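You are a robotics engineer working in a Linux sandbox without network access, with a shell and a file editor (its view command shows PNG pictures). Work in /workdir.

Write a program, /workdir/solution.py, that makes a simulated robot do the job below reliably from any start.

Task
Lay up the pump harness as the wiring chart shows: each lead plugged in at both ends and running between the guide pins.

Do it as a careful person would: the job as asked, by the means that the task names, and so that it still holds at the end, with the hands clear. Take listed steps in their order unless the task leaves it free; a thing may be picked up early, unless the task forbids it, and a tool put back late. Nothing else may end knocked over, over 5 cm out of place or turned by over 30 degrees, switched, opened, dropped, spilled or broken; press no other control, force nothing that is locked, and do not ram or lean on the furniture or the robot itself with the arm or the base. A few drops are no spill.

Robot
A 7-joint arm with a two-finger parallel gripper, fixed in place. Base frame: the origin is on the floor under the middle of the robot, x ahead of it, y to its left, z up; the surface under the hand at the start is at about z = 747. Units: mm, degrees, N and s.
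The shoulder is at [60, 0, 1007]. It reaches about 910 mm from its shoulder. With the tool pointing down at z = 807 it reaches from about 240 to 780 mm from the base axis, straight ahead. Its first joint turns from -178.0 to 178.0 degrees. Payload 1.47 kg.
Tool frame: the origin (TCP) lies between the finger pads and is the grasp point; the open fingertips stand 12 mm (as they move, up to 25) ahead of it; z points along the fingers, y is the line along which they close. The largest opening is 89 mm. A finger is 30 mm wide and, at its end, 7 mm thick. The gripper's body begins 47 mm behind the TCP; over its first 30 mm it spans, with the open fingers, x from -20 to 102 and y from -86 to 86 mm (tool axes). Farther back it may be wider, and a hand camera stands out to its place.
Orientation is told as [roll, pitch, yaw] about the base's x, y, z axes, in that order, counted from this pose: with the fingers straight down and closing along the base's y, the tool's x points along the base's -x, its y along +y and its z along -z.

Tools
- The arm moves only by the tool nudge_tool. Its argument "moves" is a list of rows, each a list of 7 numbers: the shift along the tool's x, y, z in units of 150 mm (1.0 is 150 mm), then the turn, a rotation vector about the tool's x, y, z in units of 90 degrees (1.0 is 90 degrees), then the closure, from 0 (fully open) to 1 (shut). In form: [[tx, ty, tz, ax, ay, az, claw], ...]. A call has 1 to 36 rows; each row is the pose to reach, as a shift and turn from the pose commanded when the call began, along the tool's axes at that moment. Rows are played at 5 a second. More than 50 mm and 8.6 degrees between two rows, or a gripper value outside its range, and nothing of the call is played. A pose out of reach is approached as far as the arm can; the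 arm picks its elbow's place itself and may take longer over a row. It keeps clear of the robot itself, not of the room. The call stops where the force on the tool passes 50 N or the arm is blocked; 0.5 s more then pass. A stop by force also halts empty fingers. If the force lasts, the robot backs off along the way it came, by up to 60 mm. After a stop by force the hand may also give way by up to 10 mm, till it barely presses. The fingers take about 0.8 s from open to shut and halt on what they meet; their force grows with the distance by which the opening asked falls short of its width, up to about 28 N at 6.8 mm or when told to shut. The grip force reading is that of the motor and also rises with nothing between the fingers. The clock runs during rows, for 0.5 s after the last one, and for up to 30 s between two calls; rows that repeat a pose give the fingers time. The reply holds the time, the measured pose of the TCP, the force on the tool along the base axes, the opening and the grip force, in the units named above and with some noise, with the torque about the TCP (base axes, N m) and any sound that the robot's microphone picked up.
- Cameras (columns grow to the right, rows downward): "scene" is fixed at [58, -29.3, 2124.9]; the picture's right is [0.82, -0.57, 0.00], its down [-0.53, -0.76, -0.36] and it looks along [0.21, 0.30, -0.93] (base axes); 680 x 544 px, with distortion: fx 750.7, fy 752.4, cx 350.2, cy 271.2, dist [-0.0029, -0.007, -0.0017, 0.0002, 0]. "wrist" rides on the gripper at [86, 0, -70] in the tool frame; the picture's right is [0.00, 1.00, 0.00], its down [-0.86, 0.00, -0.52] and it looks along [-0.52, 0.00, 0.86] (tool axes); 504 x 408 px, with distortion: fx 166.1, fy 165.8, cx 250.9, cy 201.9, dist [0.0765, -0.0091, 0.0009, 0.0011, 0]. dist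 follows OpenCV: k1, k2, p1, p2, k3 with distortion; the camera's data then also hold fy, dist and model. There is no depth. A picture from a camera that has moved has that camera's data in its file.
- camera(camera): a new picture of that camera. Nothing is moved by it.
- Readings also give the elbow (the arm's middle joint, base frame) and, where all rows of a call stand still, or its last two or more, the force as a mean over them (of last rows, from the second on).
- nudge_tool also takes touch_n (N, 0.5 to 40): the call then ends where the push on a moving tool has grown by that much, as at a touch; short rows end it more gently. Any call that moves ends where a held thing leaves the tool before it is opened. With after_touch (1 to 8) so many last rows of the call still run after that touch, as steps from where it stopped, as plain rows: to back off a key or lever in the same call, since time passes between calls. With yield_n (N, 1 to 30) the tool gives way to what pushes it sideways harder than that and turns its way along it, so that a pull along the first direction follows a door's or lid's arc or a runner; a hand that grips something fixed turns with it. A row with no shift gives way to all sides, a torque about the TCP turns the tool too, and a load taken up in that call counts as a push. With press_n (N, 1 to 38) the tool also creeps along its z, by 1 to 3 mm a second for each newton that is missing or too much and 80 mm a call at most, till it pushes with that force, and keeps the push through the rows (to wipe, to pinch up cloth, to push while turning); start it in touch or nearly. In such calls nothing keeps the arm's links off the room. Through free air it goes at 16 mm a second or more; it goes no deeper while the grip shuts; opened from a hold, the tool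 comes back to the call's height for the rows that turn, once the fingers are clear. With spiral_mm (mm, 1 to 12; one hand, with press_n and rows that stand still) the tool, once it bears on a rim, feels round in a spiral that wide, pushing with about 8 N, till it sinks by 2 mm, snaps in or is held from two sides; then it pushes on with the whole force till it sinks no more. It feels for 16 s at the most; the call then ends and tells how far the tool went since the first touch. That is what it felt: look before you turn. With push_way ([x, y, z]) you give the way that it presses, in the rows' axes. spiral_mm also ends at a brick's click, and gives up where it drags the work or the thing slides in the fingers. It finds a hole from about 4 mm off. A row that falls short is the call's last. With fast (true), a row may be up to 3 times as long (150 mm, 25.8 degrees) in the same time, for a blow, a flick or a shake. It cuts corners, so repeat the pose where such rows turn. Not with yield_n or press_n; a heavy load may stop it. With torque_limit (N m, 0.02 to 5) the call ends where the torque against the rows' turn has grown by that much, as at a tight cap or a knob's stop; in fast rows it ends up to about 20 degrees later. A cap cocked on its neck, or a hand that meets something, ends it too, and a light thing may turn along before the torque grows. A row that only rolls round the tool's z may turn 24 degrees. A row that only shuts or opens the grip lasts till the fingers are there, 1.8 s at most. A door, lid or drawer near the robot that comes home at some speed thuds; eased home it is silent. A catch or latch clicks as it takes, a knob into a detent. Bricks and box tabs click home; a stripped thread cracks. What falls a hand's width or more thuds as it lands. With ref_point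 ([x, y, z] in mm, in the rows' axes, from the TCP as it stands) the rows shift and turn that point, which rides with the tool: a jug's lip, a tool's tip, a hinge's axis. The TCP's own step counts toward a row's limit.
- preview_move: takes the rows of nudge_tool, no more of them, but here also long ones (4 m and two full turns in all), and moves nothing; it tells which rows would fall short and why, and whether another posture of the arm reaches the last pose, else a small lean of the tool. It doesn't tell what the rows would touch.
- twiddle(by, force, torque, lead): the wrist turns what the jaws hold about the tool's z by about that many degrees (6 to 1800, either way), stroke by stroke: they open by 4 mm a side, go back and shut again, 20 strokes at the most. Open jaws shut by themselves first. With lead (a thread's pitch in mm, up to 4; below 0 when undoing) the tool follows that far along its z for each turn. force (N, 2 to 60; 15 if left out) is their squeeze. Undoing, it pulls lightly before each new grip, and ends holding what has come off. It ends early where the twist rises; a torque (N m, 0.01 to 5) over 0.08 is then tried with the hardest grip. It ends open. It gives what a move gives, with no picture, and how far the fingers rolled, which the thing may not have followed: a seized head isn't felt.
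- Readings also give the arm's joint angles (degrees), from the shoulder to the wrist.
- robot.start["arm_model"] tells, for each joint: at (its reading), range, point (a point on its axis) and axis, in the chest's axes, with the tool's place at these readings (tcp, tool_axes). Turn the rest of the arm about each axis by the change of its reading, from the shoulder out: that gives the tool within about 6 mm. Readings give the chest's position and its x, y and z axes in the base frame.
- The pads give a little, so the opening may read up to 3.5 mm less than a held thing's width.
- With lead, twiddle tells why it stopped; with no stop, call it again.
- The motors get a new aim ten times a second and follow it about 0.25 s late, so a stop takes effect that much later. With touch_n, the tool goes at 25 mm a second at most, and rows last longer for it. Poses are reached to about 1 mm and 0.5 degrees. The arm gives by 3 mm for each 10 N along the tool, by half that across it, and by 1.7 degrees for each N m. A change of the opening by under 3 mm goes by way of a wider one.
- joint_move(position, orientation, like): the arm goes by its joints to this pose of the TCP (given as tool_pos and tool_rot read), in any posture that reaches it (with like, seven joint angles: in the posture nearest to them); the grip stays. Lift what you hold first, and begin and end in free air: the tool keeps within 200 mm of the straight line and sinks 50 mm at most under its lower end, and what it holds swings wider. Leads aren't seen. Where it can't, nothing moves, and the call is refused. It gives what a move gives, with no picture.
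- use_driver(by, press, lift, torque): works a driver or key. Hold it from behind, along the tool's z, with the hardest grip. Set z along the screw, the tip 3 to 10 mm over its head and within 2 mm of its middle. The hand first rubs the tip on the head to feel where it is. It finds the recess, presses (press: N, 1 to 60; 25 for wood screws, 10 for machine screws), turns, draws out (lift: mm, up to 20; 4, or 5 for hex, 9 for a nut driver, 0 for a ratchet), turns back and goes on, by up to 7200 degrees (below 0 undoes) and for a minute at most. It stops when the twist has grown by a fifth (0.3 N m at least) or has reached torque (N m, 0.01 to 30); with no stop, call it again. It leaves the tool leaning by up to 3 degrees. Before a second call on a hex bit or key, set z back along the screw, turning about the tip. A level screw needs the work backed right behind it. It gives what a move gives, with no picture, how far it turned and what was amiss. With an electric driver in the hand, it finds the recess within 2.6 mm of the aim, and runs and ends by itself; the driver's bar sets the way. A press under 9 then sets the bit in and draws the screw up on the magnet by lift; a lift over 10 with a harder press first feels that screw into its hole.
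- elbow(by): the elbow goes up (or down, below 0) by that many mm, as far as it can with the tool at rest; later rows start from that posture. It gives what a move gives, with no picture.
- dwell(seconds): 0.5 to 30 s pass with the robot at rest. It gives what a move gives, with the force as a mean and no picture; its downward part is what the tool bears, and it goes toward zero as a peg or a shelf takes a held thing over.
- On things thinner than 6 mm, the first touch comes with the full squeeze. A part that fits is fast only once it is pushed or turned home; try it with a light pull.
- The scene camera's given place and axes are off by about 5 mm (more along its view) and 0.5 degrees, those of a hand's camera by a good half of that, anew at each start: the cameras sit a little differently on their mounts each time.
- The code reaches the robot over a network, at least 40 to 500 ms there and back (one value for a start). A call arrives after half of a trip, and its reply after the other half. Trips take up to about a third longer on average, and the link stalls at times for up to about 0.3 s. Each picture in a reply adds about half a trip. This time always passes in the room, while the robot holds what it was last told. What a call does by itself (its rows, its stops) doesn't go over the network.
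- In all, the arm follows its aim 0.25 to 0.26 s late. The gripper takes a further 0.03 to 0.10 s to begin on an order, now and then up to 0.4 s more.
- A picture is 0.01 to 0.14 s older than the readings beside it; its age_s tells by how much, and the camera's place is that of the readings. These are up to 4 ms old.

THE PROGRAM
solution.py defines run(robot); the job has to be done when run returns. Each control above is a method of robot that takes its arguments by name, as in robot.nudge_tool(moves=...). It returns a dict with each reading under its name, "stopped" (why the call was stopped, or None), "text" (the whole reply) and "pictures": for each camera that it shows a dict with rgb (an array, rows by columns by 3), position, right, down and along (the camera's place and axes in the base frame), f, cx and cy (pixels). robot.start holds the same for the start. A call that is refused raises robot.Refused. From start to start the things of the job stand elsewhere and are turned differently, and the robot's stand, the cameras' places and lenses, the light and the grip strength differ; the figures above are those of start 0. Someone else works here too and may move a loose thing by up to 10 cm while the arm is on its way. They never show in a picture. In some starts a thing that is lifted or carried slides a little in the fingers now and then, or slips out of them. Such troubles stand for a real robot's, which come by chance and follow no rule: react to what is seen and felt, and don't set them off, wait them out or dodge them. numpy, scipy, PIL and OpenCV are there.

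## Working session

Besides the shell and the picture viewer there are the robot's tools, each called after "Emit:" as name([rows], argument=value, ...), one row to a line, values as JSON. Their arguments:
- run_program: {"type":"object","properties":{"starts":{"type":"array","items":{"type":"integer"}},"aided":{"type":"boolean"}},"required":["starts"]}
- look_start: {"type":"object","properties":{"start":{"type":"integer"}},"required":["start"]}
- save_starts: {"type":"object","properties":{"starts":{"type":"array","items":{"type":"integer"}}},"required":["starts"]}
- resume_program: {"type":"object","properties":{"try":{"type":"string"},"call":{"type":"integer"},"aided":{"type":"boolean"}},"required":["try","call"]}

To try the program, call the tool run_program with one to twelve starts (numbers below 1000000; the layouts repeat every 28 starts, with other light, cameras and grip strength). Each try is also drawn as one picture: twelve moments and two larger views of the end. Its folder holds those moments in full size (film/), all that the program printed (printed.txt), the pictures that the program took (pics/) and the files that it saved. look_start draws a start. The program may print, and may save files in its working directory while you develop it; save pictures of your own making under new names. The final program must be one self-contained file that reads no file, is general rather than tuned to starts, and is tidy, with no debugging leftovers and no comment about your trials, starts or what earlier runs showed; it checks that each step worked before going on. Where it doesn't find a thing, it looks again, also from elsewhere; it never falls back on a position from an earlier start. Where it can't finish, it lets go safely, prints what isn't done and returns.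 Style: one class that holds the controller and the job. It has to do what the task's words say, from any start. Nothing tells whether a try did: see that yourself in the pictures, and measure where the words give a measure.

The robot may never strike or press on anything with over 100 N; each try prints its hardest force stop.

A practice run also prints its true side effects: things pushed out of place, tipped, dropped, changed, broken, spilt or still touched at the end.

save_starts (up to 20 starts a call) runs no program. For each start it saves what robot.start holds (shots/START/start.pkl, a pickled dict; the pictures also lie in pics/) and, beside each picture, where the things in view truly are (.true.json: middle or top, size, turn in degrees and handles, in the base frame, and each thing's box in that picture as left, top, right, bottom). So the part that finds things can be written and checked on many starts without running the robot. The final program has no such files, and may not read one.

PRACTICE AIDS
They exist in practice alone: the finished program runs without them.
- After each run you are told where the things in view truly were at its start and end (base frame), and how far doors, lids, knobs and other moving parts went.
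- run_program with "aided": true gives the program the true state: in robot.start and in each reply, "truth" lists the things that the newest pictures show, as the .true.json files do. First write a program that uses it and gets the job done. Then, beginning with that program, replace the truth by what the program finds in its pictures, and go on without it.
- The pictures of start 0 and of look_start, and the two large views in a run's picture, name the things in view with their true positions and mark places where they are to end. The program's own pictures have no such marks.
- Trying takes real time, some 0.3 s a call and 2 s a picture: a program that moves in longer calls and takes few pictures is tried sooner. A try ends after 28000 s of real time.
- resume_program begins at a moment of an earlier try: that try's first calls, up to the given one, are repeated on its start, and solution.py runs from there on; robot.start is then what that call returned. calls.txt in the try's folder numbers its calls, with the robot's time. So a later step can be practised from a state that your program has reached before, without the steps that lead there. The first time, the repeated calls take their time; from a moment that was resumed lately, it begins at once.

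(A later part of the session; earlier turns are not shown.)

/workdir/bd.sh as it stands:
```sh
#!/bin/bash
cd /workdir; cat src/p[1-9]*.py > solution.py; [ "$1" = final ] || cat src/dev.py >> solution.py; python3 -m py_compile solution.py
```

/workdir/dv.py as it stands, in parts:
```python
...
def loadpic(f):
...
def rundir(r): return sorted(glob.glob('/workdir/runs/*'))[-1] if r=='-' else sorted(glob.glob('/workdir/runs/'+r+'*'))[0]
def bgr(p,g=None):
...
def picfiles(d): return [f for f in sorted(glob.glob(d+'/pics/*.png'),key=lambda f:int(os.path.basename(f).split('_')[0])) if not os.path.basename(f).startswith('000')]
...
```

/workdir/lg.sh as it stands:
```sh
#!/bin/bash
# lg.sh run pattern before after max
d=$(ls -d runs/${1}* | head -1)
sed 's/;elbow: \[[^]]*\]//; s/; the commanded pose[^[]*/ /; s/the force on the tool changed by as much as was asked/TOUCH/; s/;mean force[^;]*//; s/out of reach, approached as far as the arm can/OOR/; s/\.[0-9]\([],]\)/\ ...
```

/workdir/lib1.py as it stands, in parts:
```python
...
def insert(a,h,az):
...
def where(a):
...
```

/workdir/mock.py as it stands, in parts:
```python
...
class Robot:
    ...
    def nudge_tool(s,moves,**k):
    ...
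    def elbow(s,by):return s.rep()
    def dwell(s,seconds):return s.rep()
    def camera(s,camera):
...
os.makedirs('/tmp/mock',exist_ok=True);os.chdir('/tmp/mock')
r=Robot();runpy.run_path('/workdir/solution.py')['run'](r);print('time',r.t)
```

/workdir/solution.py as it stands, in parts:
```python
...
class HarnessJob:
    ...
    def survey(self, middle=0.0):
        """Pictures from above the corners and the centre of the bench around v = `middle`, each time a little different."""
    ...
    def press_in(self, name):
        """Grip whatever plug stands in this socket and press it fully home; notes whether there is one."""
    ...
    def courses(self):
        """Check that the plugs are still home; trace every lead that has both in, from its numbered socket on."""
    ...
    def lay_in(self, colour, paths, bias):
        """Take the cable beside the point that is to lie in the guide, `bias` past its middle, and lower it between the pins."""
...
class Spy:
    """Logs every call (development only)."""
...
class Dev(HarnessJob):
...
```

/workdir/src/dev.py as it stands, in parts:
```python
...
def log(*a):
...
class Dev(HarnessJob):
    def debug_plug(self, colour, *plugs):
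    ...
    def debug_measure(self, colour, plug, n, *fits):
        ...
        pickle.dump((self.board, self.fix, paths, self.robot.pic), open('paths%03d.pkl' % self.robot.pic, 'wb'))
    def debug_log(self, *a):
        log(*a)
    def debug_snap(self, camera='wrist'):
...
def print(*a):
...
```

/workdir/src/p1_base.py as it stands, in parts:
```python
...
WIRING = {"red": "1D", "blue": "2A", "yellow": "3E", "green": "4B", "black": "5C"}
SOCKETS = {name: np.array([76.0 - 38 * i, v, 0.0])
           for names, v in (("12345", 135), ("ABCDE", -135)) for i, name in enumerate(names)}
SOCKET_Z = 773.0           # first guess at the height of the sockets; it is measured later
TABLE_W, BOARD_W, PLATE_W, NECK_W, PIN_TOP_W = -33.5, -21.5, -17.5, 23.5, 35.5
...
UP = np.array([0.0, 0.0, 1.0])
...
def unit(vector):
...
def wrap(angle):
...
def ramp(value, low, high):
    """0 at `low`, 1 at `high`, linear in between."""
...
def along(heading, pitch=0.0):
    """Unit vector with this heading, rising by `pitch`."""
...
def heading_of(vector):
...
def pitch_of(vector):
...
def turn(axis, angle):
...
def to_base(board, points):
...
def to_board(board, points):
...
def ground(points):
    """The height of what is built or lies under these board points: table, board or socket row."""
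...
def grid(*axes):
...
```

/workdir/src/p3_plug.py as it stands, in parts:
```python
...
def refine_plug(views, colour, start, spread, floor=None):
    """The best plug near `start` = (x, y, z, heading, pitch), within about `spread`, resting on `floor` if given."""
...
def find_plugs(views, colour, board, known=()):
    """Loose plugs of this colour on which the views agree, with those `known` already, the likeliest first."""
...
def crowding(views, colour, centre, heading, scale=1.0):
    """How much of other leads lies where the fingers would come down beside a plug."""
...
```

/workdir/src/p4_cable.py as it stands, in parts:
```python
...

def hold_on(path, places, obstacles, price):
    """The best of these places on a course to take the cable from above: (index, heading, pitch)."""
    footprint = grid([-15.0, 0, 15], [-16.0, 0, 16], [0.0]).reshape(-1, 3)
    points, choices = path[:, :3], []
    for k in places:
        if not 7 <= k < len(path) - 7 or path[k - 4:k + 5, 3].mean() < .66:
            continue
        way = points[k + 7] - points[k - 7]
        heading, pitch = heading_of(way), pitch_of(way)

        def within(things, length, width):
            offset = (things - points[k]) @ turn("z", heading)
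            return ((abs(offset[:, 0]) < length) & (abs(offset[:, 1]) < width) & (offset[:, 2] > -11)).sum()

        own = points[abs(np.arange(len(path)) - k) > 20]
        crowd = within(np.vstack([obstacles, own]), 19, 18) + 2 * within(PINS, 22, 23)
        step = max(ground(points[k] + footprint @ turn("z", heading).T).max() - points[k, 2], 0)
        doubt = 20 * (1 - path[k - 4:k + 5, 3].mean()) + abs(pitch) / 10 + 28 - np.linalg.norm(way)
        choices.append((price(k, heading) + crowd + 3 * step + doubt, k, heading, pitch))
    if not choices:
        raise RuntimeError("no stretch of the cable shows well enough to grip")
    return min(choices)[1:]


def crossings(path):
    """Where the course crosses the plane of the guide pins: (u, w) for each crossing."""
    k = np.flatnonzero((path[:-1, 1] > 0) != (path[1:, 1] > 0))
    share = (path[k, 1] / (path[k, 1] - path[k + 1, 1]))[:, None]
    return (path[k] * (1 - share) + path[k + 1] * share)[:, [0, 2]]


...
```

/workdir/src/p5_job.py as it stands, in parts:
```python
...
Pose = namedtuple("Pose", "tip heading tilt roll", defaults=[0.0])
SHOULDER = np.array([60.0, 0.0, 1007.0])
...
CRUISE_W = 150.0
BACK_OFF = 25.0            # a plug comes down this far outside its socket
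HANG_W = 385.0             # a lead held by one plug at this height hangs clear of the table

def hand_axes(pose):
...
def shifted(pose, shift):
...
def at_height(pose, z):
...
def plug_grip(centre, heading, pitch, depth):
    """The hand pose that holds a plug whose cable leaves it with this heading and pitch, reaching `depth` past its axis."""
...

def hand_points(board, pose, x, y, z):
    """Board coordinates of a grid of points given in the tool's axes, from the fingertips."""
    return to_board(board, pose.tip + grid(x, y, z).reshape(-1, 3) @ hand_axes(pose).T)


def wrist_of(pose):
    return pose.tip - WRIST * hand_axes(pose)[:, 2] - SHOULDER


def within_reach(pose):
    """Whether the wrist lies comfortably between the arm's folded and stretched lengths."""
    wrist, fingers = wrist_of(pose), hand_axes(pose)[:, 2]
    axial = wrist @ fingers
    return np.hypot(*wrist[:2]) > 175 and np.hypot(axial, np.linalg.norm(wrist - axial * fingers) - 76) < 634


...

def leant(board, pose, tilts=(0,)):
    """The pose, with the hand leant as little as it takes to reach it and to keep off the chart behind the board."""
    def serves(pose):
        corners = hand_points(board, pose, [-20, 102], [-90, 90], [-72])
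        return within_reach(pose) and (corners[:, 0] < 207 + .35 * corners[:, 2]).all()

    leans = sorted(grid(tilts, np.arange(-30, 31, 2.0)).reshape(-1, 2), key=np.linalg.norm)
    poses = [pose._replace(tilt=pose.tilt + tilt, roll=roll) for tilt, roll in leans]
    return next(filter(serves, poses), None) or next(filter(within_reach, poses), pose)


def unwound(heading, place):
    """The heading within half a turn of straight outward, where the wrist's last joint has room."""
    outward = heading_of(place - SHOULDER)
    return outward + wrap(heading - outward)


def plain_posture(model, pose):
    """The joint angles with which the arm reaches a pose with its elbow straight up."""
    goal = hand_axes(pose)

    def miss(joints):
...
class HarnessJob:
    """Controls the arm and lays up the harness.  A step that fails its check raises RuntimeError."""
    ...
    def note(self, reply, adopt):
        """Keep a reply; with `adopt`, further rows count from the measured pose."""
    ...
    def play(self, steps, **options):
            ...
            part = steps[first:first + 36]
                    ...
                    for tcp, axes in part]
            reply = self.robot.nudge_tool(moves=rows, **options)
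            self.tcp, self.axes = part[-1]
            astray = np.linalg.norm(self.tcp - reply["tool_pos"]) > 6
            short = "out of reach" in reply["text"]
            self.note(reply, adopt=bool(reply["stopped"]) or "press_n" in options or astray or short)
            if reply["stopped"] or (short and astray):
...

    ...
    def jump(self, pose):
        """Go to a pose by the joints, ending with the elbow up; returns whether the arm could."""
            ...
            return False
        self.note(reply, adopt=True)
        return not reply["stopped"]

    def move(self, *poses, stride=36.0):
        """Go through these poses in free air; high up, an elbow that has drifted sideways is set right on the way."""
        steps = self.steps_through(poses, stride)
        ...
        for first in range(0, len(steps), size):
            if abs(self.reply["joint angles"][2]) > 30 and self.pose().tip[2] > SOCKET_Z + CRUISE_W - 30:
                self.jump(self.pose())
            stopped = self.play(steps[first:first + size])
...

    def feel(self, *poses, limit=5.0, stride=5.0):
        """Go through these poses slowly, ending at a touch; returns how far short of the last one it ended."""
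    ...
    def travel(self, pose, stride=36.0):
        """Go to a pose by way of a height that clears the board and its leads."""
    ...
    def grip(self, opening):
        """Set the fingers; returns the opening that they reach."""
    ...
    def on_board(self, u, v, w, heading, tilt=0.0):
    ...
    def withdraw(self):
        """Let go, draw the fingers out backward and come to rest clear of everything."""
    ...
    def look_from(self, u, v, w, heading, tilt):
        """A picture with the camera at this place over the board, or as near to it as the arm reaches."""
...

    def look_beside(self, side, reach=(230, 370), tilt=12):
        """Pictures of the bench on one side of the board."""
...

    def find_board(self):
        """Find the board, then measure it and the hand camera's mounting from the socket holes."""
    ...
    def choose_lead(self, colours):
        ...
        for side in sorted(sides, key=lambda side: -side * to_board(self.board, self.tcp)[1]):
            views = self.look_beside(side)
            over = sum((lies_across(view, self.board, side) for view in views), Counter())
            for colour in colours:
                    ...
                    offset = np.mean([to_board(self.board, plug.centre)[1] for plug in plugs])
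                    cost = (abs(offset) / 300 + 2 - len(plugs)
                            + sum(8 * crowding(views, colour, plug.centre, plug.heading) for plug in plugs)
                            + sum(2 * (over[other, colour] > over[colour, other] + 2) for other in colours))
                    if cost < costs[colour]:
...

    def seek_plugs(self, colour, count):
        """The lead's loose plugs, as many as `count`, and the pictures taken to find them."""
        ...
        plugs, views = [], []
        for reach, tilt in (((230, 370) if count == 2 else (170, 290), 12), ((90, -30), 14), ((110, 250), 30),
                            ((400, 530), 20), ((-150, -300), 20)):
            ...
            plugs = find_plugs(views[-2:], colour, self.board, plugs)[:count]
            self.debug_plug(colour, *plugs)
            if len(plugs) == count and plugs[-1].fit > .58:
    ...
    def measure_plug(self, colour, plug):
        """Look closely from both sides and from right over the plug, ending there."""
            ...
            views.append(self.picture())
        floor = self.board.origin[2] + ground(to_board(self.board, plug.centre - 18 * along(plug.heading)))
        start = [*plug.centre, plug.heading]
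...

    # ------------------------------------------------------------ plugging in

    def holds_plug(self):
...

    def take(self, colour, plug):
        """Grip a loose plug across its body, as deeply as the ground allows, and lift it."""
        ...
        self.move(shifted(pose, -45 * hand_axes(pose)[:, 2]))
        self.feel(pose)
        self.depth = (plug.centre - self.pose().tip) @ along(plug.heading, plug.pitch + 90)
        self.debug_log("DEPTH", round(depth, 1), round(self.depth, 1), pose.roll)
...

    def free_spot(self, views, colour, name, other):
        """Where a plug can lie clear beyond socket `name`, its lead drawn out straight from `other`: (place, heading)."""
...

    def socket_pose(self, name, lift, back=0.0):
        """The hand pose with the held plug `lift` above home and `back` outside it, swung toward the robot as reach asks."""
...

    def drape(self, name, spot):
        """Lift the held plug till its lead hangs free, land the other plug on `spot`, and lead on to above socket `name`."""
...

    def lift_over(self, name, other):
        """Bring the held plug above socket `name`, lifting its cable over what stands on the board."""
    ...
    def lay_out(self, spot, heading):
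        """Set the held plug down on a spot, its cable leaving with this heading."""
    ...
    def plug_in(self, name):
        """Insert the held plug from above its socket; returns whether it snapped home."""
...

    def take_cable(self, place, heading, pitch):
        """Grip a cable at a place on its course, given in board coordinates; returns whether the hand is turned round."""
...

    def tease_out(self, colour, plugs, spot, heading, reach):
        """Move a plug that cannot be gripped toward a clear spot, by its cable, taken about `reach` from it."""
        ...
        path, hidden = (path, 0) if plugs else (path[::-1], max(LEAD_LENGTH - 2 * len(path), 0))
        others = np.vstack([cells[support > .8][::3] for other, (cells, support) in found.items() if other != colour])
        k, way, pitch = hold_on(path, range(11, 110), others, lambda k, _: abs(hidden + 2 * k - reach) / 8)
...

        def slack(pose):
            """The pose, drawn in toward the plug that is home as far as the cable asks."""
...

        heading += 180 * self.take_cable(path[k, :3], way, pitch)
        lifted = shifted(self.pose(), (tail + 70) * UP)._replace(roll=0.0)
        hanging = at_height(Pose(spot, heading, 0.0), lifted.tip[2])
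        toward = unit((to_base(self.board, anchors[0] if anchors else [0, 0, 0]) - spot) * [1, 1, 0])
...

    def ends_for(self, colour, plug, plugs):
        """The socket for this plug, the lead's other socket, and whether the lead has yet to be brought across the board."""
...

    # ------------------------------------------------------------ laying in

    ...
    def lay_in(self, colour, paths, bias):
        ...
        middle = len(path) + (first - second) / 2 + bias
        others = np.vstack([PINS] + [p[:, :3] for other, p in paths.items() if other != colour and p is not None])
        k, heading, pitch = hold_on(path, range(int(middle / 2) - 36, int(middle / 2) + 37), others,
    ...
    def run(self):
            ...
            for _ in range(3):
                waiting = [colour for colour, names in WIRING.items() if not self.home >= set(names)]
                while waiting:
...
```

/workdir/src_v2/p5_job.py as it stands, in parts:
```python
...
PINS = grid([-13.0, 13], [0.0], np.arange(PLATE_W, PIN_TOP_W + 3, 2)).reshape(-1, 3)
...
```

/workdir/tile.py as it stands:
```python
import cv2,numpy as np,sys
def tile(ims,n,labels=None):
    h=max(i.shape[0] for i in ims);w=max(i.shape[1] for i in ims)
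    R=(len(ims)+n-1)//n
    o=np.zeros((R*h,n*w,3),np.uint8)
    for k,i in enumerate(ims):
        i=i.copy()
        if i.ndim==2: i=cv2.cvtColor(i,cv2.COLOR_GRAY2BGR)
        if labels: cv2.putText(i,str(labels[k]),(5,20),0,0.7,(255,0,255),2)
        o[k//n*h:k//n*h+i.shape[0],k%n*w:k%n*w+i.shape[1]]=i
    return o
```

View /workdir/v/a.png

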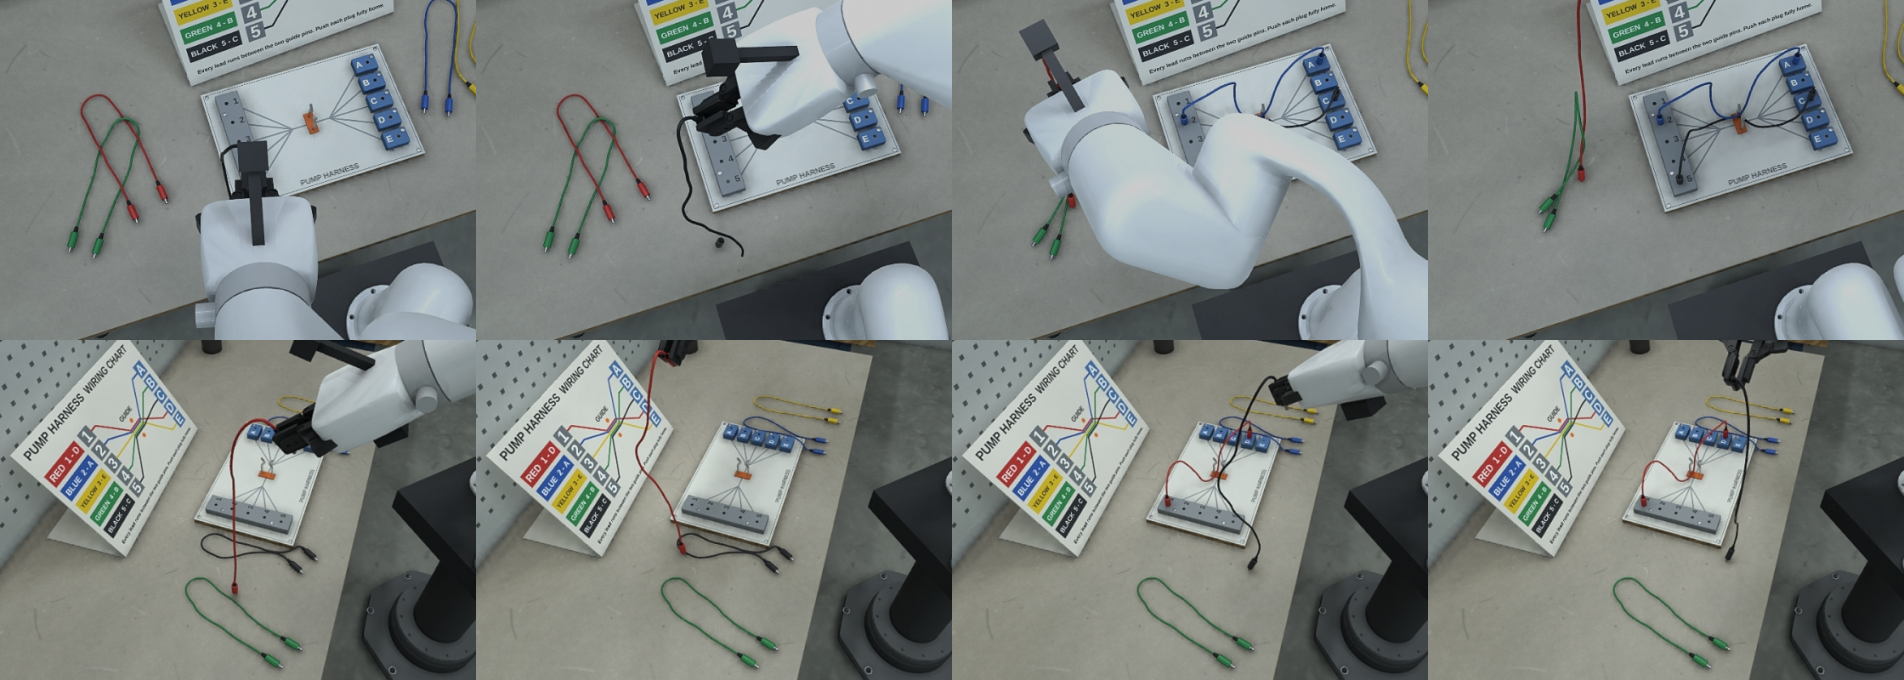

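```bash
cd /workdir && grep -h "leant\|blocked" runs/0[12]*/log.txt | cut -c1-420 | sed 's/;elbow: \[[^]]*\]//' | tail -5; echo; grep -c ' elbow 0' runs/01[6-9]*/log.txt | tr '\n' ' '; echo; for r in 019_start1 019_start18 018_start9; do W=200 ./lg.sh $r ' elbow 0' 1 0 4 | sed 's/F: \[[^]]*\];//'; done; grep -n -B2 -A8 'robot.elbow' runs/019_start1/solution.py; grep OVER runs/021_start10/log.txt | cut -c1-100
```

```text
  . 785 1374s joint 0  P: [242.6, -58.9, 1027.5];F: [0.3, -0.3, 0.5];op: 25.8;the forearm leant on something, up to 40 N;stopped: the arm was blocked (forearm on the robot's body); the commanded pose is now the measured one [-62, -48, 35, 137, 11, 104, -70]

runs/016_start0/log.txt:0 runs/016_start1/log.txt:0 runs/016_start10/log.txt:0 runs/016_start14/log.txt:0 runs/016_start16/log.txt:0 runs/016_start17/log.txt:0 runs/016_start18/log.txt:0 runs/016_start19/log.txt:0 runs/016_start20/log.txt:0 runs/016_start25/log.txt:0 runs/016_start6/log.txt:0 runs/016_start9/log.txt:0 runs/017_start1/log.txt:0 runs/017_start10/log.txt:0 runs/017_start14/log.txt:0 runs/017_start16/log.txt:0 runs/017_start17/log.txt:0 runs/017_start19/log.txt:0 runs/017_start20/log.txt:0 runs/017_start6/log.txt:0 runs/018_start1/log.txt:0 runs/018_start16/log.txt:0 runs/018_start18/log.txt:0 runs/018_start20/log.txt:0 runs/018_start4/log.txt:0 runs/018_start9/log.txt:0 runs/019_start1/log.txt:11 runs/019_start18/log.txt:9 runs/019_start4/log.txt:78 runs/019_start9/log.txt:69 
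  . 14 35s 23  P: [488 288 816];op: 25.8 [44 54 -46 99 86 111 -152]
  . 16 37s elbow 0  P: [488 288 816];op: 25.8;OOR: row 1 [23 44 -17 100 70 94 -149]
--
!! black: the plug did not snap into socket 5
  . 72 150s elbow 0  P: [139 550 836];op: 13.2;OOR: row 1 [113 93 -56 24 -9 121 115]
--
!! black: the plug did not snap into socket 5
  . 98 203s elbow 0  P: [138 549 836];op: 12.0;OOR: row 1 [114 91 -53 26 -12 120 116]
--
!! black: the plug did not snap into socket 5
  . 124 256s elbow 0  P: [137 550 836];op: 12.0;OOR: row 1 [114 92 -54 25 -11 120 116]
  . 13 29s 15  P: [189 558 848];op: 25.5 [59 53 46 72 -53 98 152]
  . 15 32s elbow 0  P: [189 558 848];op: 25.5;OOR: row 1 [74 46 19 73 -34 88 144]
--
  . 18 44s 23  P: [489 223 818];op: 25.5 [125 -86 -106 106 -16 66 -100]
  . 20 47s elbow 0  P: [490 222 818];op: 25.5;OOR: row 1 [167 -43 -162 103 48 81 -143]
--
namespace(origin=array([335.25735394 407.08163099 773.43824093]) yaw=44.996957154903164) [ 0.06 -0.8  -0.14  2.39  1.83  4.24]
  . 23 54s elbow 0  P: [475 272 849];op: 25.5;OOR: row 1 [172 -26 -146 110 16 61 -121]
  . 24 59s 21  P: [424 169 929];op: 25.5 [140 34 -122 142 44 55 -55]
  . 26 61s elbow 0  P: [424 169 929];op: 25.5;OOR: row 1 [156 25 -136 144 32 48 -45]
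606-    def raise_elbow(self):
607-        if abs(self.reply["joint angles"][2]) > 45:
608:            self.note(self.robot.elbow(by=300), adopt=True)
609-
610-    def travel(self, pose, stride=36.0):
611-        """Go to a pose by way of a height that clears the board and its leads."""
612-        self.raise_elbow()
613-        now = self.pose()
614-        height = max(self.board.origin[2] + CRUISE_W, min(now.tip[2], pose.tip[2]))
615-        self.move(*(at_height(p, height) for p in (now, pose) if p.tip[2] < height - 1), pose, stride=stride)
616-
OVER Counter() {'red': 100.0, 'blue': np.float64(0.7814445875318241), 'yellow': np.float64(1.1123563
OVER Counter({('red', 'green'): 35}) {'red': np.float64(1.0556547717284852), 'blue': np.float64(0.78
OVER Counter() {'red': 100.0, 'blue': np.float64(0.7823980134539106), 'yellow': np.float64(1.1131306
OVER Counter({('red', 'green'): 42}) {'red': np.float64(1.0385372967110547), 'blue': np.float64(0.78
OVER Counter() {'red': 100.0, 'yellow': np.float64(1.1127880134345647), 'green': 100.0}
OVER Counter({('red', 'green'): 37}) {'red': np.float64(1.038747463931518), 'yellow': np.float64(1.1
OVER Counter() {'yellow': np.float64(1.1133765505962634), 'green': 100.0}
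OVER Counter() {'yellow': np.float64(1.1133765505962634), 'green': np.float64(0.8026751990505789)}
```

```bash
cd /workdir && for r in 021_start0 021_start10; do W=130 ./lg.sh $r 'GRASP blue' 0 6 2 | sed 's/ \[[-0-9 ]*\]$//' | grep -E 'GRASP|touch|op: [0-9]\.'; done; W=130 ./lg.sh 021_start18 'DEPTH (4.0 0.8|2.3)' 3 1 2;  W=130 ./lg.sh 021_start0 'DEPTH 7 4.8' 3 1 2; python3 - <<'E'
from dv import *
ims=[]
fs=picfiles(rundir('021_start0'));ims+=[bgr(loadpic(fs[n-1]))[:340] for n in (88,91,25)]
fs=picfiles(rundir('021_start18'));ims+=[bgr(loadpic(fs[n-1]))[:340] for n in (106,137,145)]
cv2.imwrite('v/a.png',tile(ims,3))
E
```

```text
GRASP blue 450 218 230 [136.7   0.1 -29.    1. ] -114 -3 v -22
  . 328 538s 8 {'touch_n': 5.0} P: [503 431 772];F: [0 -0 1];op: 18.0;stopped in row 8: TOUCH
  . 329 539s 2  P: [502 430 772];F: [0 -0 -0];op: 0.1
GRASP blue 448 235 214 [141.1  14.7 -25.1   1. ] -96 -27 v 22
  . 347 569s 8 {'touch_n': 5.0} P: [498 438 769];F: [0 -0 -0];op: 18.2;stopped in row 8: TOUCH
  . 348 570s 2  P: [498 438 769];F: [1 -0 -1];op: 2.5
  . 349 580s 23 {'touch_n': 4} P: [390 351 848];F: [1 0 -0];op: 2.5
GRASP blue 448 217 228 [137.4  -0.1 -29.4   1. ] -115 -5 v -22
  . 303 496s 9 {'touch_n': 5.0} P: [548 -5 784];F: [0 -0 1];op: 17.9;stopped in row 6: TOUCH
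  . 304 497s 2  P: [548 -7 784];F: [-0 0 -0];op: 0.2
GRASP blue 450 236 214 [141.8  13.2 -25.7   1. ] -96 -28 v 22
  . 322 526s 9 {'touch_n': 5.0} P: [561 7 769];F: [-1 0 1];op: 18.0;stopped in row 9: TOUCH
  . 323 528s 2  P: [561 7 769];F: [-0 -0 -0];op: 2.4
  . 324 537s 23 {'touch_n': 4} P: [425 21 848];F: [-0 0 0];op: 2.4
  . 383 852s 2  P: [523 190 852];F: [-0 -0 0];op: 17.7 [23 20 1 109 -5 60 -18]
  . 384 854s 3  P: [523 193 811];F: [0 0 0];op: 17.7 [22 22 1 115 -4 48 -19]
  . 385 857s 9 {'touch_n': 5.0} P: [526 188 769];F: [-0 0 2];op: 17.7;stopped in row 9: TOUCH [23 26 -1 116 -2 42 -20]
DEPTH 4.0 0.8 0.0
  . 386 858s 2  P: [526 188 769];F: [1 -1 2];op: 11.6 [23 26 -1 117 -2 42 -20]
--
  . 507 1126s 2  P: [364 186 881];F: [0 -0 -0];op: 18.2 [45 -16 -18 149 7 46 -87]
  . 508 1128s 3  P: [365 176 816];F: [0 -0 -0];op: 18.2 [47 -7 -23 154 20 33 -98]
  . 509 1131s 9 {'touch_n': 5.0} P: [365 183 775];F: [-0 -0 -0];op: 18.2;stopped in row 9: TOUCH [50 2 -22 153 33 26 -108]
DEPTH 2.3 0.1 0.0
!! yellow: the fingers met something beside the plug
  . 83 139s 2  P: [456 118 881];F: [-0 -0 0];op: 18.0 [21 -6 -8 140 12 44 -79]
  . 84 140s 4  P: [453 97 811];F: [0 0 0];op: 18.0 [19 3 -12 144 43 35 -113]
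  . 85 143s 9 {'touch_n': 5.0} P: [456 116 774];F: [0 -0 1];op: 18.0;stopped in row 9: TOUCH [19 10 -9 142 53 31 -120]
DEPTH 7 4.8 0.0
  . 86 144s 2  P: [456 116 774];F: [0 0 1];op: 12.5 [19 10 -9 142 53 31 -120]
```

View /workdir/v/a.png

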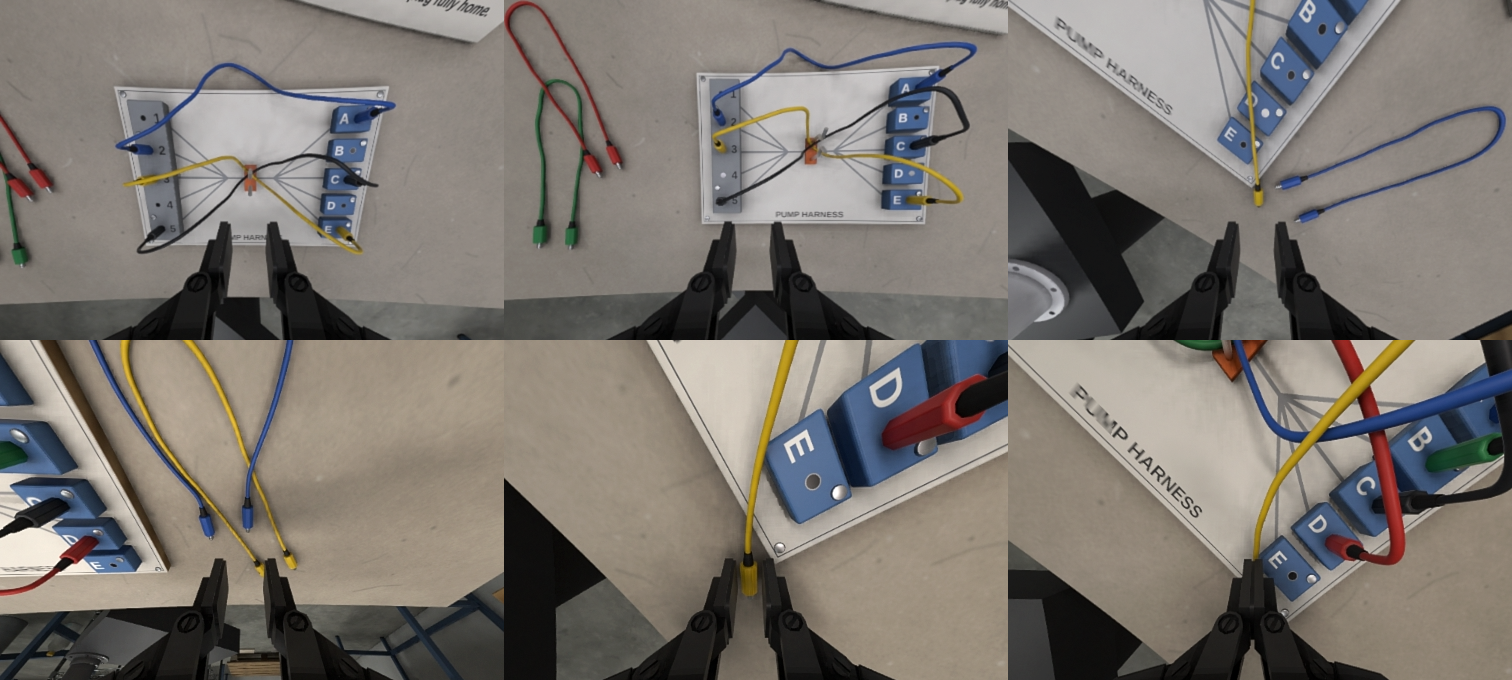

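```bash
cd /workdir && python3 - <<'E'
def sub(p,a,b,new):
    i=p.index(a); j=p.index(b,i) if b else len(p)
    return p[:i]+new+p[j:]
def rep(p,a,b):
    assert p.count(a)==1,(p.count(a),a)
    return p.replace(a,b)
p=open('src/p4_cable.py').read()
p=sub(p,'def hold_on(','def crossings(','''def holds_on(path, places, cables):
    """Those of these places on a course that show well: (how awkward it is to grip there, index, heading, pitch)."""
    points, holds = path[:, :3], []
    for k in places:
        if 7 <= k < len(path) - 7 and (seen := path[k - 4:k + 5, 3].mean()) > .66:
            way = points[k + 7] - points[k - 7]
            heading, pitch = heading_of(way), pitch_of(way)
            offset = (np.vstack([points[abs(np.arange(len(path)) - k) > 20], *cables]) - points[k]) @ turn("z", heading)
            crowd = ((abs(offset[:, 0]) < 19) & (abs(offset[:, 1]) < 18) & (offset[:, 2] > -11)).sum()
            holds.append((crowd + 20 * (1 - seen) + abs(pitch) / 10 + 28 - np.linalg.norm(way), k, heading, pitch))
    return holds


''')
open('src/p4_cable.py','w').write(p)

p=open('src/p5_job.py').read()
p=rep(p,"HANG_W = 385.0 ","HANG_W = 410.0 ")
p=sub(p,'def within_reach(','def leant(','''def within_reach(pose, folded=0.0):
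    """Whether the wrist lies comfortably between the arm's `folded` and stretched lengths."""
    wrist, fingers = wrist_of(pose), hand_axes(pose)[:, 2]
    axial = wrist @ fingers
    return np.hypot(*wrist[:2]) > 175 and folded < np.hypot(axial, np.linalg.norm(wrist - axial * fingers) - 76) < 634


def reachable(pose):
    """The pose, moved toward or away from the robot as far as it takes to reach it with ease."""
    outward = unit(wrist_of(pose) * [1, 1, 0])
    poses = (shifted(pose, sign * size * outward) for size in range(0, 300, 10) for sign in (1, -1))
    return next((moved for moved in poses if within_reach(moved, 215)), pose)


''')
p=rep(p,'''    poses = [pose._replace(tilt=pose.tilt + tilt, roll=roll) for tilt, roll in leans]
    return next(filter(serves, poses), None) or next(filter(within_reach, poses), pose)
''','''    poses = [pose._replace(tilt=pose.tilt + tilt, roll=roll) for tilt, roll in leans]
    return next(filter(serves, poses), None) or next(filter(within_reach, poses), pose)


def clearance(board, pose, plugged, margin):
    """How far the fingers, 18 mm apart and grown by `margin`, stay above the ground, the pins and these sockets' plugs."""
    x, y = grid(np.linspace(-15 - margin, 15 + margin, 13), np.linspace(-56, 56, 57)).reshape(-1, 2).T
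    z = -np.interp(abs(y) - margin, [16, 17, 20, 21, 26, 40, 55], [0, 10, 14, 40, 49, 61, 66])
    points = to_board(board, pose.tip + np.c_[x, y, z] @ hand_axes(pose).T)
    tall = (abs(points[:, 0]) < 19) & (abs(points[:, 1]) < 4)
    for name in plugged:
        tall |= np.hypot(*(points - SOCKETS[name])[:, :2].T) < 7
    return (points[:, 2] - np.where(tall, PIN_TOP_W, ground(points))).min()
''')
p=sub(p,'def hand_points(','def wrist_of(','')
p=rep(p,"corners = hand_points(board, pose, [-20, 102], [-90, 90], [-72])","corners = to_board(board, pose.tip + grid([-20, 102], [-90, 90], [-72]).reshape(-1, 3) @ hand_axes(pose).T)")
p=rep(p,'''            reply = self.robot.nudge_tool(moves=rows, **options)
''','''            try:
                reply = self.robot.nudge_tool(moves=rows, **options)
            except self.robot.Refused as refusal:
                return str(refusal)
''')
p=rep(p,'''        self.note(reply, adopt=True)
        return not reply["stopped"]
''','''        self.note(reply, adopt=True)
        if reply["stopped"]:
            raise RuntimeError(f"the arm was stopped ({reply['stopped']})")
        return True
''')
p=rep(p,'''            if abs(self.reply["joint angles"][2]) > 30 and self.pose().tip[2] > SOCKET_Z + CRUISE_W - 30:
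''','''            swivel, bend = self.reply["joint angles"][2:4]
            if abs(swivel) > 30 and bend < 162 and self.pose().tip[2] > SOCKET_Z + CRUISE_W - 30:
''')
p=sub(p,'    def look_beside(','    def find_board(','''    def look_along(self, middle):
        """Three pictures of the bench around v = `middle`."""
        step = 90 * (np.sign(middle - to_board(self.board, self.tcp)[1]) or 1)
        return [self.look_from(-35, middle + v, 245, 0, tilt) for v, tilt in ((-step, 2), (0, 22), (step, 2))]

''')
p=rep(p,"views = self.look_beside(side)\n","views = self.look_along(300 * side)\n")
p=rep(p,"abs(offset) / 300 + 2","abs(offset) / 150 + 2")
p=rep(p,"sum(2 * (over[other, colour] > over[colour, other] + 2)","sum(4 * (over[other, colour] > over[colour, other] + 3)")
p=sub(p,'        for reach, tilt in (((230, 370)','            self.debug_plug(colour, *plugs)','''        for middle in (300 if count == 2 else 220, 30, 470, -220):
            views += self.look_along(side * middle)
            plugs = find_plugs(views[-3:], colour, self.board, plugs)[:count]
''')
p=sub(p,'        floor = self.board.origin[2] + ground(to_board(self.board, plug.centre - 18','    # ------------------------------------------------------------ plugging in','''        fits = []
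        for heading in (plug.heading, plug.heading + 180):
            floor = self.board.origin[2] + ground(to_board(self.board, plug.centre - 18 * along(heading)))
            flat = refine_plug(views, colour, [*plug.centre, heading, 0], [3, 3, 0, 8, 0], floor)
            resting = refine_plug(views, colour, [*plug.centre, heading, plug.pitch], [3, 3, 0, 8, 14], floor)
            free = refine_plug(views, colour, [*plug.centre, heading, plug.pitch], [3, 3, 4, 8, 14])
            fits += [(flat.fit + .06, flat), (resting.fit + .03, resting), (free.fit, free)]
            best = max(fits, key=lambda entry: entry[0])[1]
            if best.fit > .78:
                break
        self.debug_measure(colour, plug, len(views), best)
        return best

''')
p=sub(p,'    def take(self','        self.feel(pose)\n        self.depth','''    def take(self, plug):
        """Grip a loose plug across its body, as deeply as the ground allows, and lift it."""
        depth = min(clearance(self.board, plug_grip(plug.centre, plug.heading, plug.pitch, 0), self.home, .5) - .7, 7)
        if depth < 1.5 or not -25 < plug.pitch < 60:
            raise RuntimeError("the plug lies too awkwardly to grip")
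        pose = leant(self.board, plug_grip(plug.centre, plug.heading, plug.pitch, depth))
        self.grip(18)
        turning = abs(wrap(self.pose().heading - pose.heading)) > 45
        (self.travel if turning else self.move)(shifted(pose, -45 * hand_axes(pose)[:, 2]))
''')
p=sub(p,'    def free_spot(','    def socket_pose(','''    def free_spot(self, views, colour, name, other, distance=392):
        """Where a plug can lie clear beyond socket `name`, its lead drawn out straight from `other`: (place, heading)."""
        lane = heading_of(SOCKETS[name] - SOCKETS[other])
        choices = []
        for swing in range(-24, 25, 3):
            place = SOCKETS[other] + distance * along(lane + swing) + (TABLE_W + 6) * UP
            spot, heading = to_base(self.board, place), self.board.yaw + lane + swing + 180
            if abs(place[0]) < 100:
                choices.append((abs(swing) / 12 + 10 * crowding(views, colour, spot, heading, 2), swing, spot, heading))
        self.debug_log("SPOT", [(round(c[0], 1), c[1]) for c in choices], to_board(self.board, min(choices)[2]).round())
        return min(choices)[2:]

''')
p=sub(p,'    def drape(','    def lift_over(','''    def drape(self, name, mate, spot):
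        """Lift the held plug till the lead hangs over its `mate`, land that on `spot`, and lead on to above socket `name`."""
        over = at_height(self.socket_pose(name, 0), self.board.origin[2] + CRUISE_W - 15)._replace(tilt=50.0)

        def hanging_over(place):
            headings = over.heading + np.linspace(0, 1, 10) * wrap(self.board.yaw - over.heading)
            poses = [at_height(Pose(place - 70 * along(heading), heading, 50.0), self.board.origin[2] + HANG_W)
                     for heading in headings]
            return next(filter(within_reach, poses), reachable(poses[0]))

        if not self.jump(hanging_over(mate)):
            self.move(hanging_over(mate), stride=24)
        self.debug_hang()
        self.move(hanging_over(spot), stride=14)
        self.debug_hang()
        self.note(self.robot.dwell(seconds=2), adopt=False)
        self.debug_hang()
        self.move(shifted(hanging_over(spot), -60 * UP), stride=12)
        self.debug_hang()
        self.move(over, stride=20)
        self.debug_hang()

''')
p=sub(p,'    def take_cable(','    def tease_out(','''    def take_cable(self, path, places, cables, price):
        """Grip a cable at the best of these places on its course: (index, 180 if the hand faces back along it, else 0)."""
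        choices = []
        for awkward, k, heading, pitch in holds_on(path, places, cables):
            place = path[k, :3]
            turned = 180 * (abs(wrap(self.board.yaw + heading - heading_of(to_base(self.board, place) - SHOULDER))) > 115)
            room = place[2] - ground(place)
            pose = self.on_board(*place[:2], place[2] - min(room, 6), heading + turned,
                                 float(np.clip(-pitch if turned else pitch, -20, 20) * ramp(room, 4, 12)))
            pose = leant(self.board, pose, np.arange(-20, 31, 5.0))
            blocked = max(-clearance(self.board, pose, self.home, 4), 0)
            choices.append((awkward + 3 * blocked + price(k, heading), k, turned, pose))
        if not choices:
            raise RuntimeError("no stretch of the cable shows well enough to grip")
        cost, k, turned, pose = min(choices)
        self.debug_log("GRASP", 2 * len(path), 2 * k, path[k].round(1), "h", round(pose.heading - self.board.yaw), "t", round(pose.tilt), "r", pose.roll, "cost", round(cost, 1))
        self.travel(shifted(pose, -40 * hand_axes(pose)[:, 2]))
        self.grip(18)
        self.feel(pose)
        if not 1 < self.grip(0) < 5.5:
            raise RuntimeError("the fingers did not close on the cable alone")
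        return k, turned

''')
p=sub(p,'        others = np.vstack([cells[support > .8]','        def slack(','''        others = [cells[support > .8][::3] for other, (cells, support) in found.items() if other != colour]
        self.debug_log("TEASE", reach, hidden)
        k, turned = self.take_cable(path, range(11, 110, 2), others, lambda k, _: abs(hidden + 2 * k - reach) / 8)
        tail = hidden + 2 * k

''')
p=rep(p,"        heading += 180 * self.take_cable(path[k, :3], way, pitch)\n","")
p=rep(p,"hanging = at_height(Pose(spot, heading, 0.0), lifted.tip[2])","hanging = at_height(Pose(spot, heading + turned, 0.0), lifted.tip[2])")
p=sub(p,'    def ends_for(','    # ------------------------------------------------------------ laying in','''    def bring(self, colour, plug, mate, views):
        """Take a plug and carry it to above its socket; returns that socket and the lead's other one.

        The first plug goes to the far row, which draws the lead across the board."""
        v, mate_v = to_board(self.board, [plug.centre, mate.centre])[:, 1]
        across = abs(mate_v - v) > 200 and v * np.sign(mate_v - v) < 175
        empty = self.empty_sockets(colour)
        if len(empty) == 2:
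            self.side[colour] = 1 if (mate_v - v if across else v) > 0 else -1
        name = empty[-1 if self.side.get(colour, 1) > 0 else 0]
        other = WIRING[colour].replace(name, "")
        self.take(plug)
        if len(empty) == 2 and not across:
            self.drape(name, mate.centre, self.free_spot(views, colour, other, name, 420)[0])
        else:
            self.lift_over(name, other)
        return name, other

    def empty_sockets(self, colour):
        return [name for name in WIRING[colour] if name not in self.home]

    def connect(self, colour):
        """Plug in whichever ends of the lead are loose."""
        tried, reaches, laid_out = [], cycle((30, 110, 60, 170)), 0
        for _ in range(10):
            empty = self.empty_sockets(colour)
            if not empty or laid_out > 2:
                return
            try:
                plugs, views = self.seek_plugs(colour, len(empty))
                fresh = [plug for plug in plugs if all(np.linalg.norm(plug.centre - old.centre) > 12 for old in tried)]
                if not fresh:
                    name = empty[0 if self.side.get(colour, 1) > 0 else -1]
                    spot = self.free_spot(views, colour, name, WIRING[colour].replace(name, ""))
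                    stuck, tried = [old for old in tried if old.fit > .5][-1:], []
                    self.tease_out(colour, stuck if plugs else [], *spot, next(reaches))
                    continue
                plug = min(fresh, key=lambda plug: 8 * crowding(views, colour, plug.centre, plug.heading)
                           + np.linalg.norm(plug.centre - self.board.origin) / 300)
                mate = next((other for other in plugs if other is not plug), plug)
                plug = self.measure_plug(colour, plug)
                tried.append(plug)
                if plug.fit < .5:
                    continue
                name, other = self.bring(colour, plug, mate, views)
                tried = []

                # A lead that lay curled is laid out straight first, so that no twist is plugged in with it.
                way = to_base(self.board, SOCKETS[other]) - plug.centre
                curled = other in self.home and (abs(wrap(plug.heading - heading_of(way))) > 75 or np.linalg.norm(way) < 200)
                if (curled and not laid_out) or (not self.plug_in(name) and self.holds_plug()):
                    self.debug_log("LAYOUT", curled)
                    laid_out += 1
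                    self.lay_out(*self.free_spot(views, colour, name, other))
            except RuntimeError as error:
                print(f"{colour}: {error}")
                self.debug_snap()
                self.withdraw()

''')
p=sub(p,'        others = np.vstack([PINS] + [p[:, :3]','        now = self.pose()\n        over = self.on_board(0, v','''        others = [course[:, :3] for other, course in paths.items() if other != colour and course is not None]
        self.debug_log("LAY", colour, round(middle))
        k, turned = self.take_cable(path, range(int(middle / 2) - 36, int(middle / 2) + 37), others,
                                    lambda k, heading: abs(abs(2 * k - middle) - 22) / 6 + abs(wrap(heading + 90)) / 60)
        v, heading = np.copysign(np.clip(abs(middle - 2 * k), 22, 36), middle - 2 * k), turned - 90
''')
p=rep(p,"waiting = [colour for colour, names in WIRING.items() if not self.home >= set(names)]","waiting = [colour for colour in WIRING if self.empty_sockets(colour)]")
open('src/p5_job.py','w').write(p)
p=open('src/dev.py').read()
p=rep(p,"    def debug_log(self","""    def debug_hang(self):
        self.robot.camera(camera='scene')
        T = [t for t in self.robot.truth if t['name'] == self.colour + ' harness plug']
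        log('HANG tip', to_board(self.board, self.pose().tip).round(), 'h', round(self.pose().heading - self.board.yaw), [(to_board(self.board, t['centre']).round().tolist(), t.get('tilt')) for t in T if t['centre'][2] < self.tcp[2] - 70])
    def connect(self, colour):
        self.colour = colour; HarnessJob.connect(self, colour)
    def debug_log(self""")
open('src/dev.py','w').write(p)
E
sed -i "s/    def dwell(s,seconds):return s.rep()/    def dwell(s,seconds):return s.rep()/" mock.py
./bd.sh && time python3 mock.py 020_start9 1 | sort | uniq -c | tail -20; grep -A14 Traceback /tmp/mock/log.txt | head -30; grep -E 'GRASP|HANG|DEPTH' /tmp/mock/log.txt | head -20
```

```text
     30 black: the lead was not found
      1 blue: the cable could not be followed
      2 blue: the fingers did not close on the plug alone
      1 green: the fingers did not close on the plug alone
      1 home 23AE laid []
      4 red: the cable could not be followed
      6 red: the fingers did not close on the plug alone
      1 time 3066.6000000000226
      1 yellow: the fingers did not close on the plug alone
DEPTH 3.9 3.9 0.0
HANG tip [ -62. -365.  410.] h -84 []
HANG tip [-100. -205.  410.] h -84 []
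HANG tip [-100. -205.  410.] h -84 []
HANG tip [-100. -205.  350.] h -84 []
HANG tip [  0. 131. 135.] h -84 []
DEPTH 3.9 3.9 0.0
DEPTH 3.9 3.9 0.0
HANG tip [ -51. -323.  410.] h -84 []
HANG tip [-100. -205.  410.] h -84 []
HANG tip [-100. -205.  410.] h -84 []
HANG tip [-100. -205.  350.] h -84 []
HANG tip [  0. 131. 135.] h -84 []
DEPTH 3.9 3.9 0.0
DEPTH 3.9 3.9 0.0
DEPTH 3.9 3.9 0.0
HANG tip [-56. 291. 410.] h 84 []
HANG tip [ 56. 203. 410.] h 84 []
HANG tip [ 56. 203. 410.] h 84 []
HANG tip [ 56. 203. 350.] h 84 []
real	3m12.594s
user	3m20.026s
sys	0m4.322s
```

```bash
cd /workdir && time timeout 500 python3 mock.py 021_start0 | sort | uniq -c | tail -20; grep -A14 Traceback /tmp/mock/log.txt | head -30; grep -E 'GRASP' /tmp/mock/log.txt | head -8
```

```text
      1 home 25C laid []
     10 no stretch of the cable shows well enough to grip
      1 time 2494.4000000000156
     30 yellow: the lead was not found
real	2m37.034s
user	2m47.535s
sys	0m4.456s
```

```bash
cd /workdir && cat > unit.py <<'E'
"""Calls the rarer steps on stored data with the mock robot."""
import sys;sys.argv=['x','021_start0']
src=open('/workdir/mock.py').read().replace("r=Robot();runpy.run_path('/workdir/solution.py')['run'](r);print('time',r.t)","")
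exec(src)
from types import SimpleNamespace as NS
import time
S_=runpy.run_path('/workdir/solution.py');g=NS(**S_)
sys.path.insert(0,'/workdir');import dv
for run,i,c in (('021_start0',4,'blue'),('021_start10',2,'blue'),('021_start18',1,'green'),('021_start1',0,'red')):
    board,paths,P_,V=dv.survey(run,i)
    j=g.Dev(g.Spy(Robot()));j.board=board;j.home=set(''.join(g.WIRING[k] for k in paths));j.survey=lambda m=0:V;j.colour=c
    t=time.time();j.lay_in(c,paths,0);print(time.time()-t)
    j.courses();j.press_in('2');j.lay_out(*j.free_spot(V,c,*g.WIRING[c]))
    j.home={g.WIRING[c][0]};j.tease_out(c,[],*j.free_spot(V,c,*g.WIRING[c][::-1]),60)
E
python3 unit.py; grep -E 'GRASP|PRESS|TEASE' /tmp/mock/log.txt
```

```text
1.504068374633789
1.5097606182098389
0.21658039093017578
0.5674295425415039
GRASP 450 200 [140.2  25.4 -17.7   1. ] h -73 t -5 r 22.0 cost 6.7
TEASE 60 32.0
GRASP 418 26 [ 76.6 -97.9  65.8   0.9] h 81 t -9 r 0.0 cost 3.3
GRASP 448 198 [140.3  24.5 -16.8   1. ] h -71 t 0 r 20.0 cost 6.4
TEASE 60 28.0
GRASP 422 26 [  75.1 -101.3   66.     1. ] h 86 t -1 r 0.0 cost 1.9
GRASP 454 224 [ 80.7  44.3 -16.6   1. ] h -44 t 0 r 0.0 cost 6.3
TEASE 60 36.0
GRASP 414 26 [ 51.1 -84.8  51.2   1. ] h 67 t -15 r 0.0 cost 2.4
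GRASP 460 216 [121.7 -25.9  -4.8   1. ] h -103 t -16 r 0.0 cost 2.9
TEASE 60 36.0
GRASP 414 22 [ -9.5 -91.6  57.3   0.9] h 42 t -10 r 0.0 cost 4.5
```

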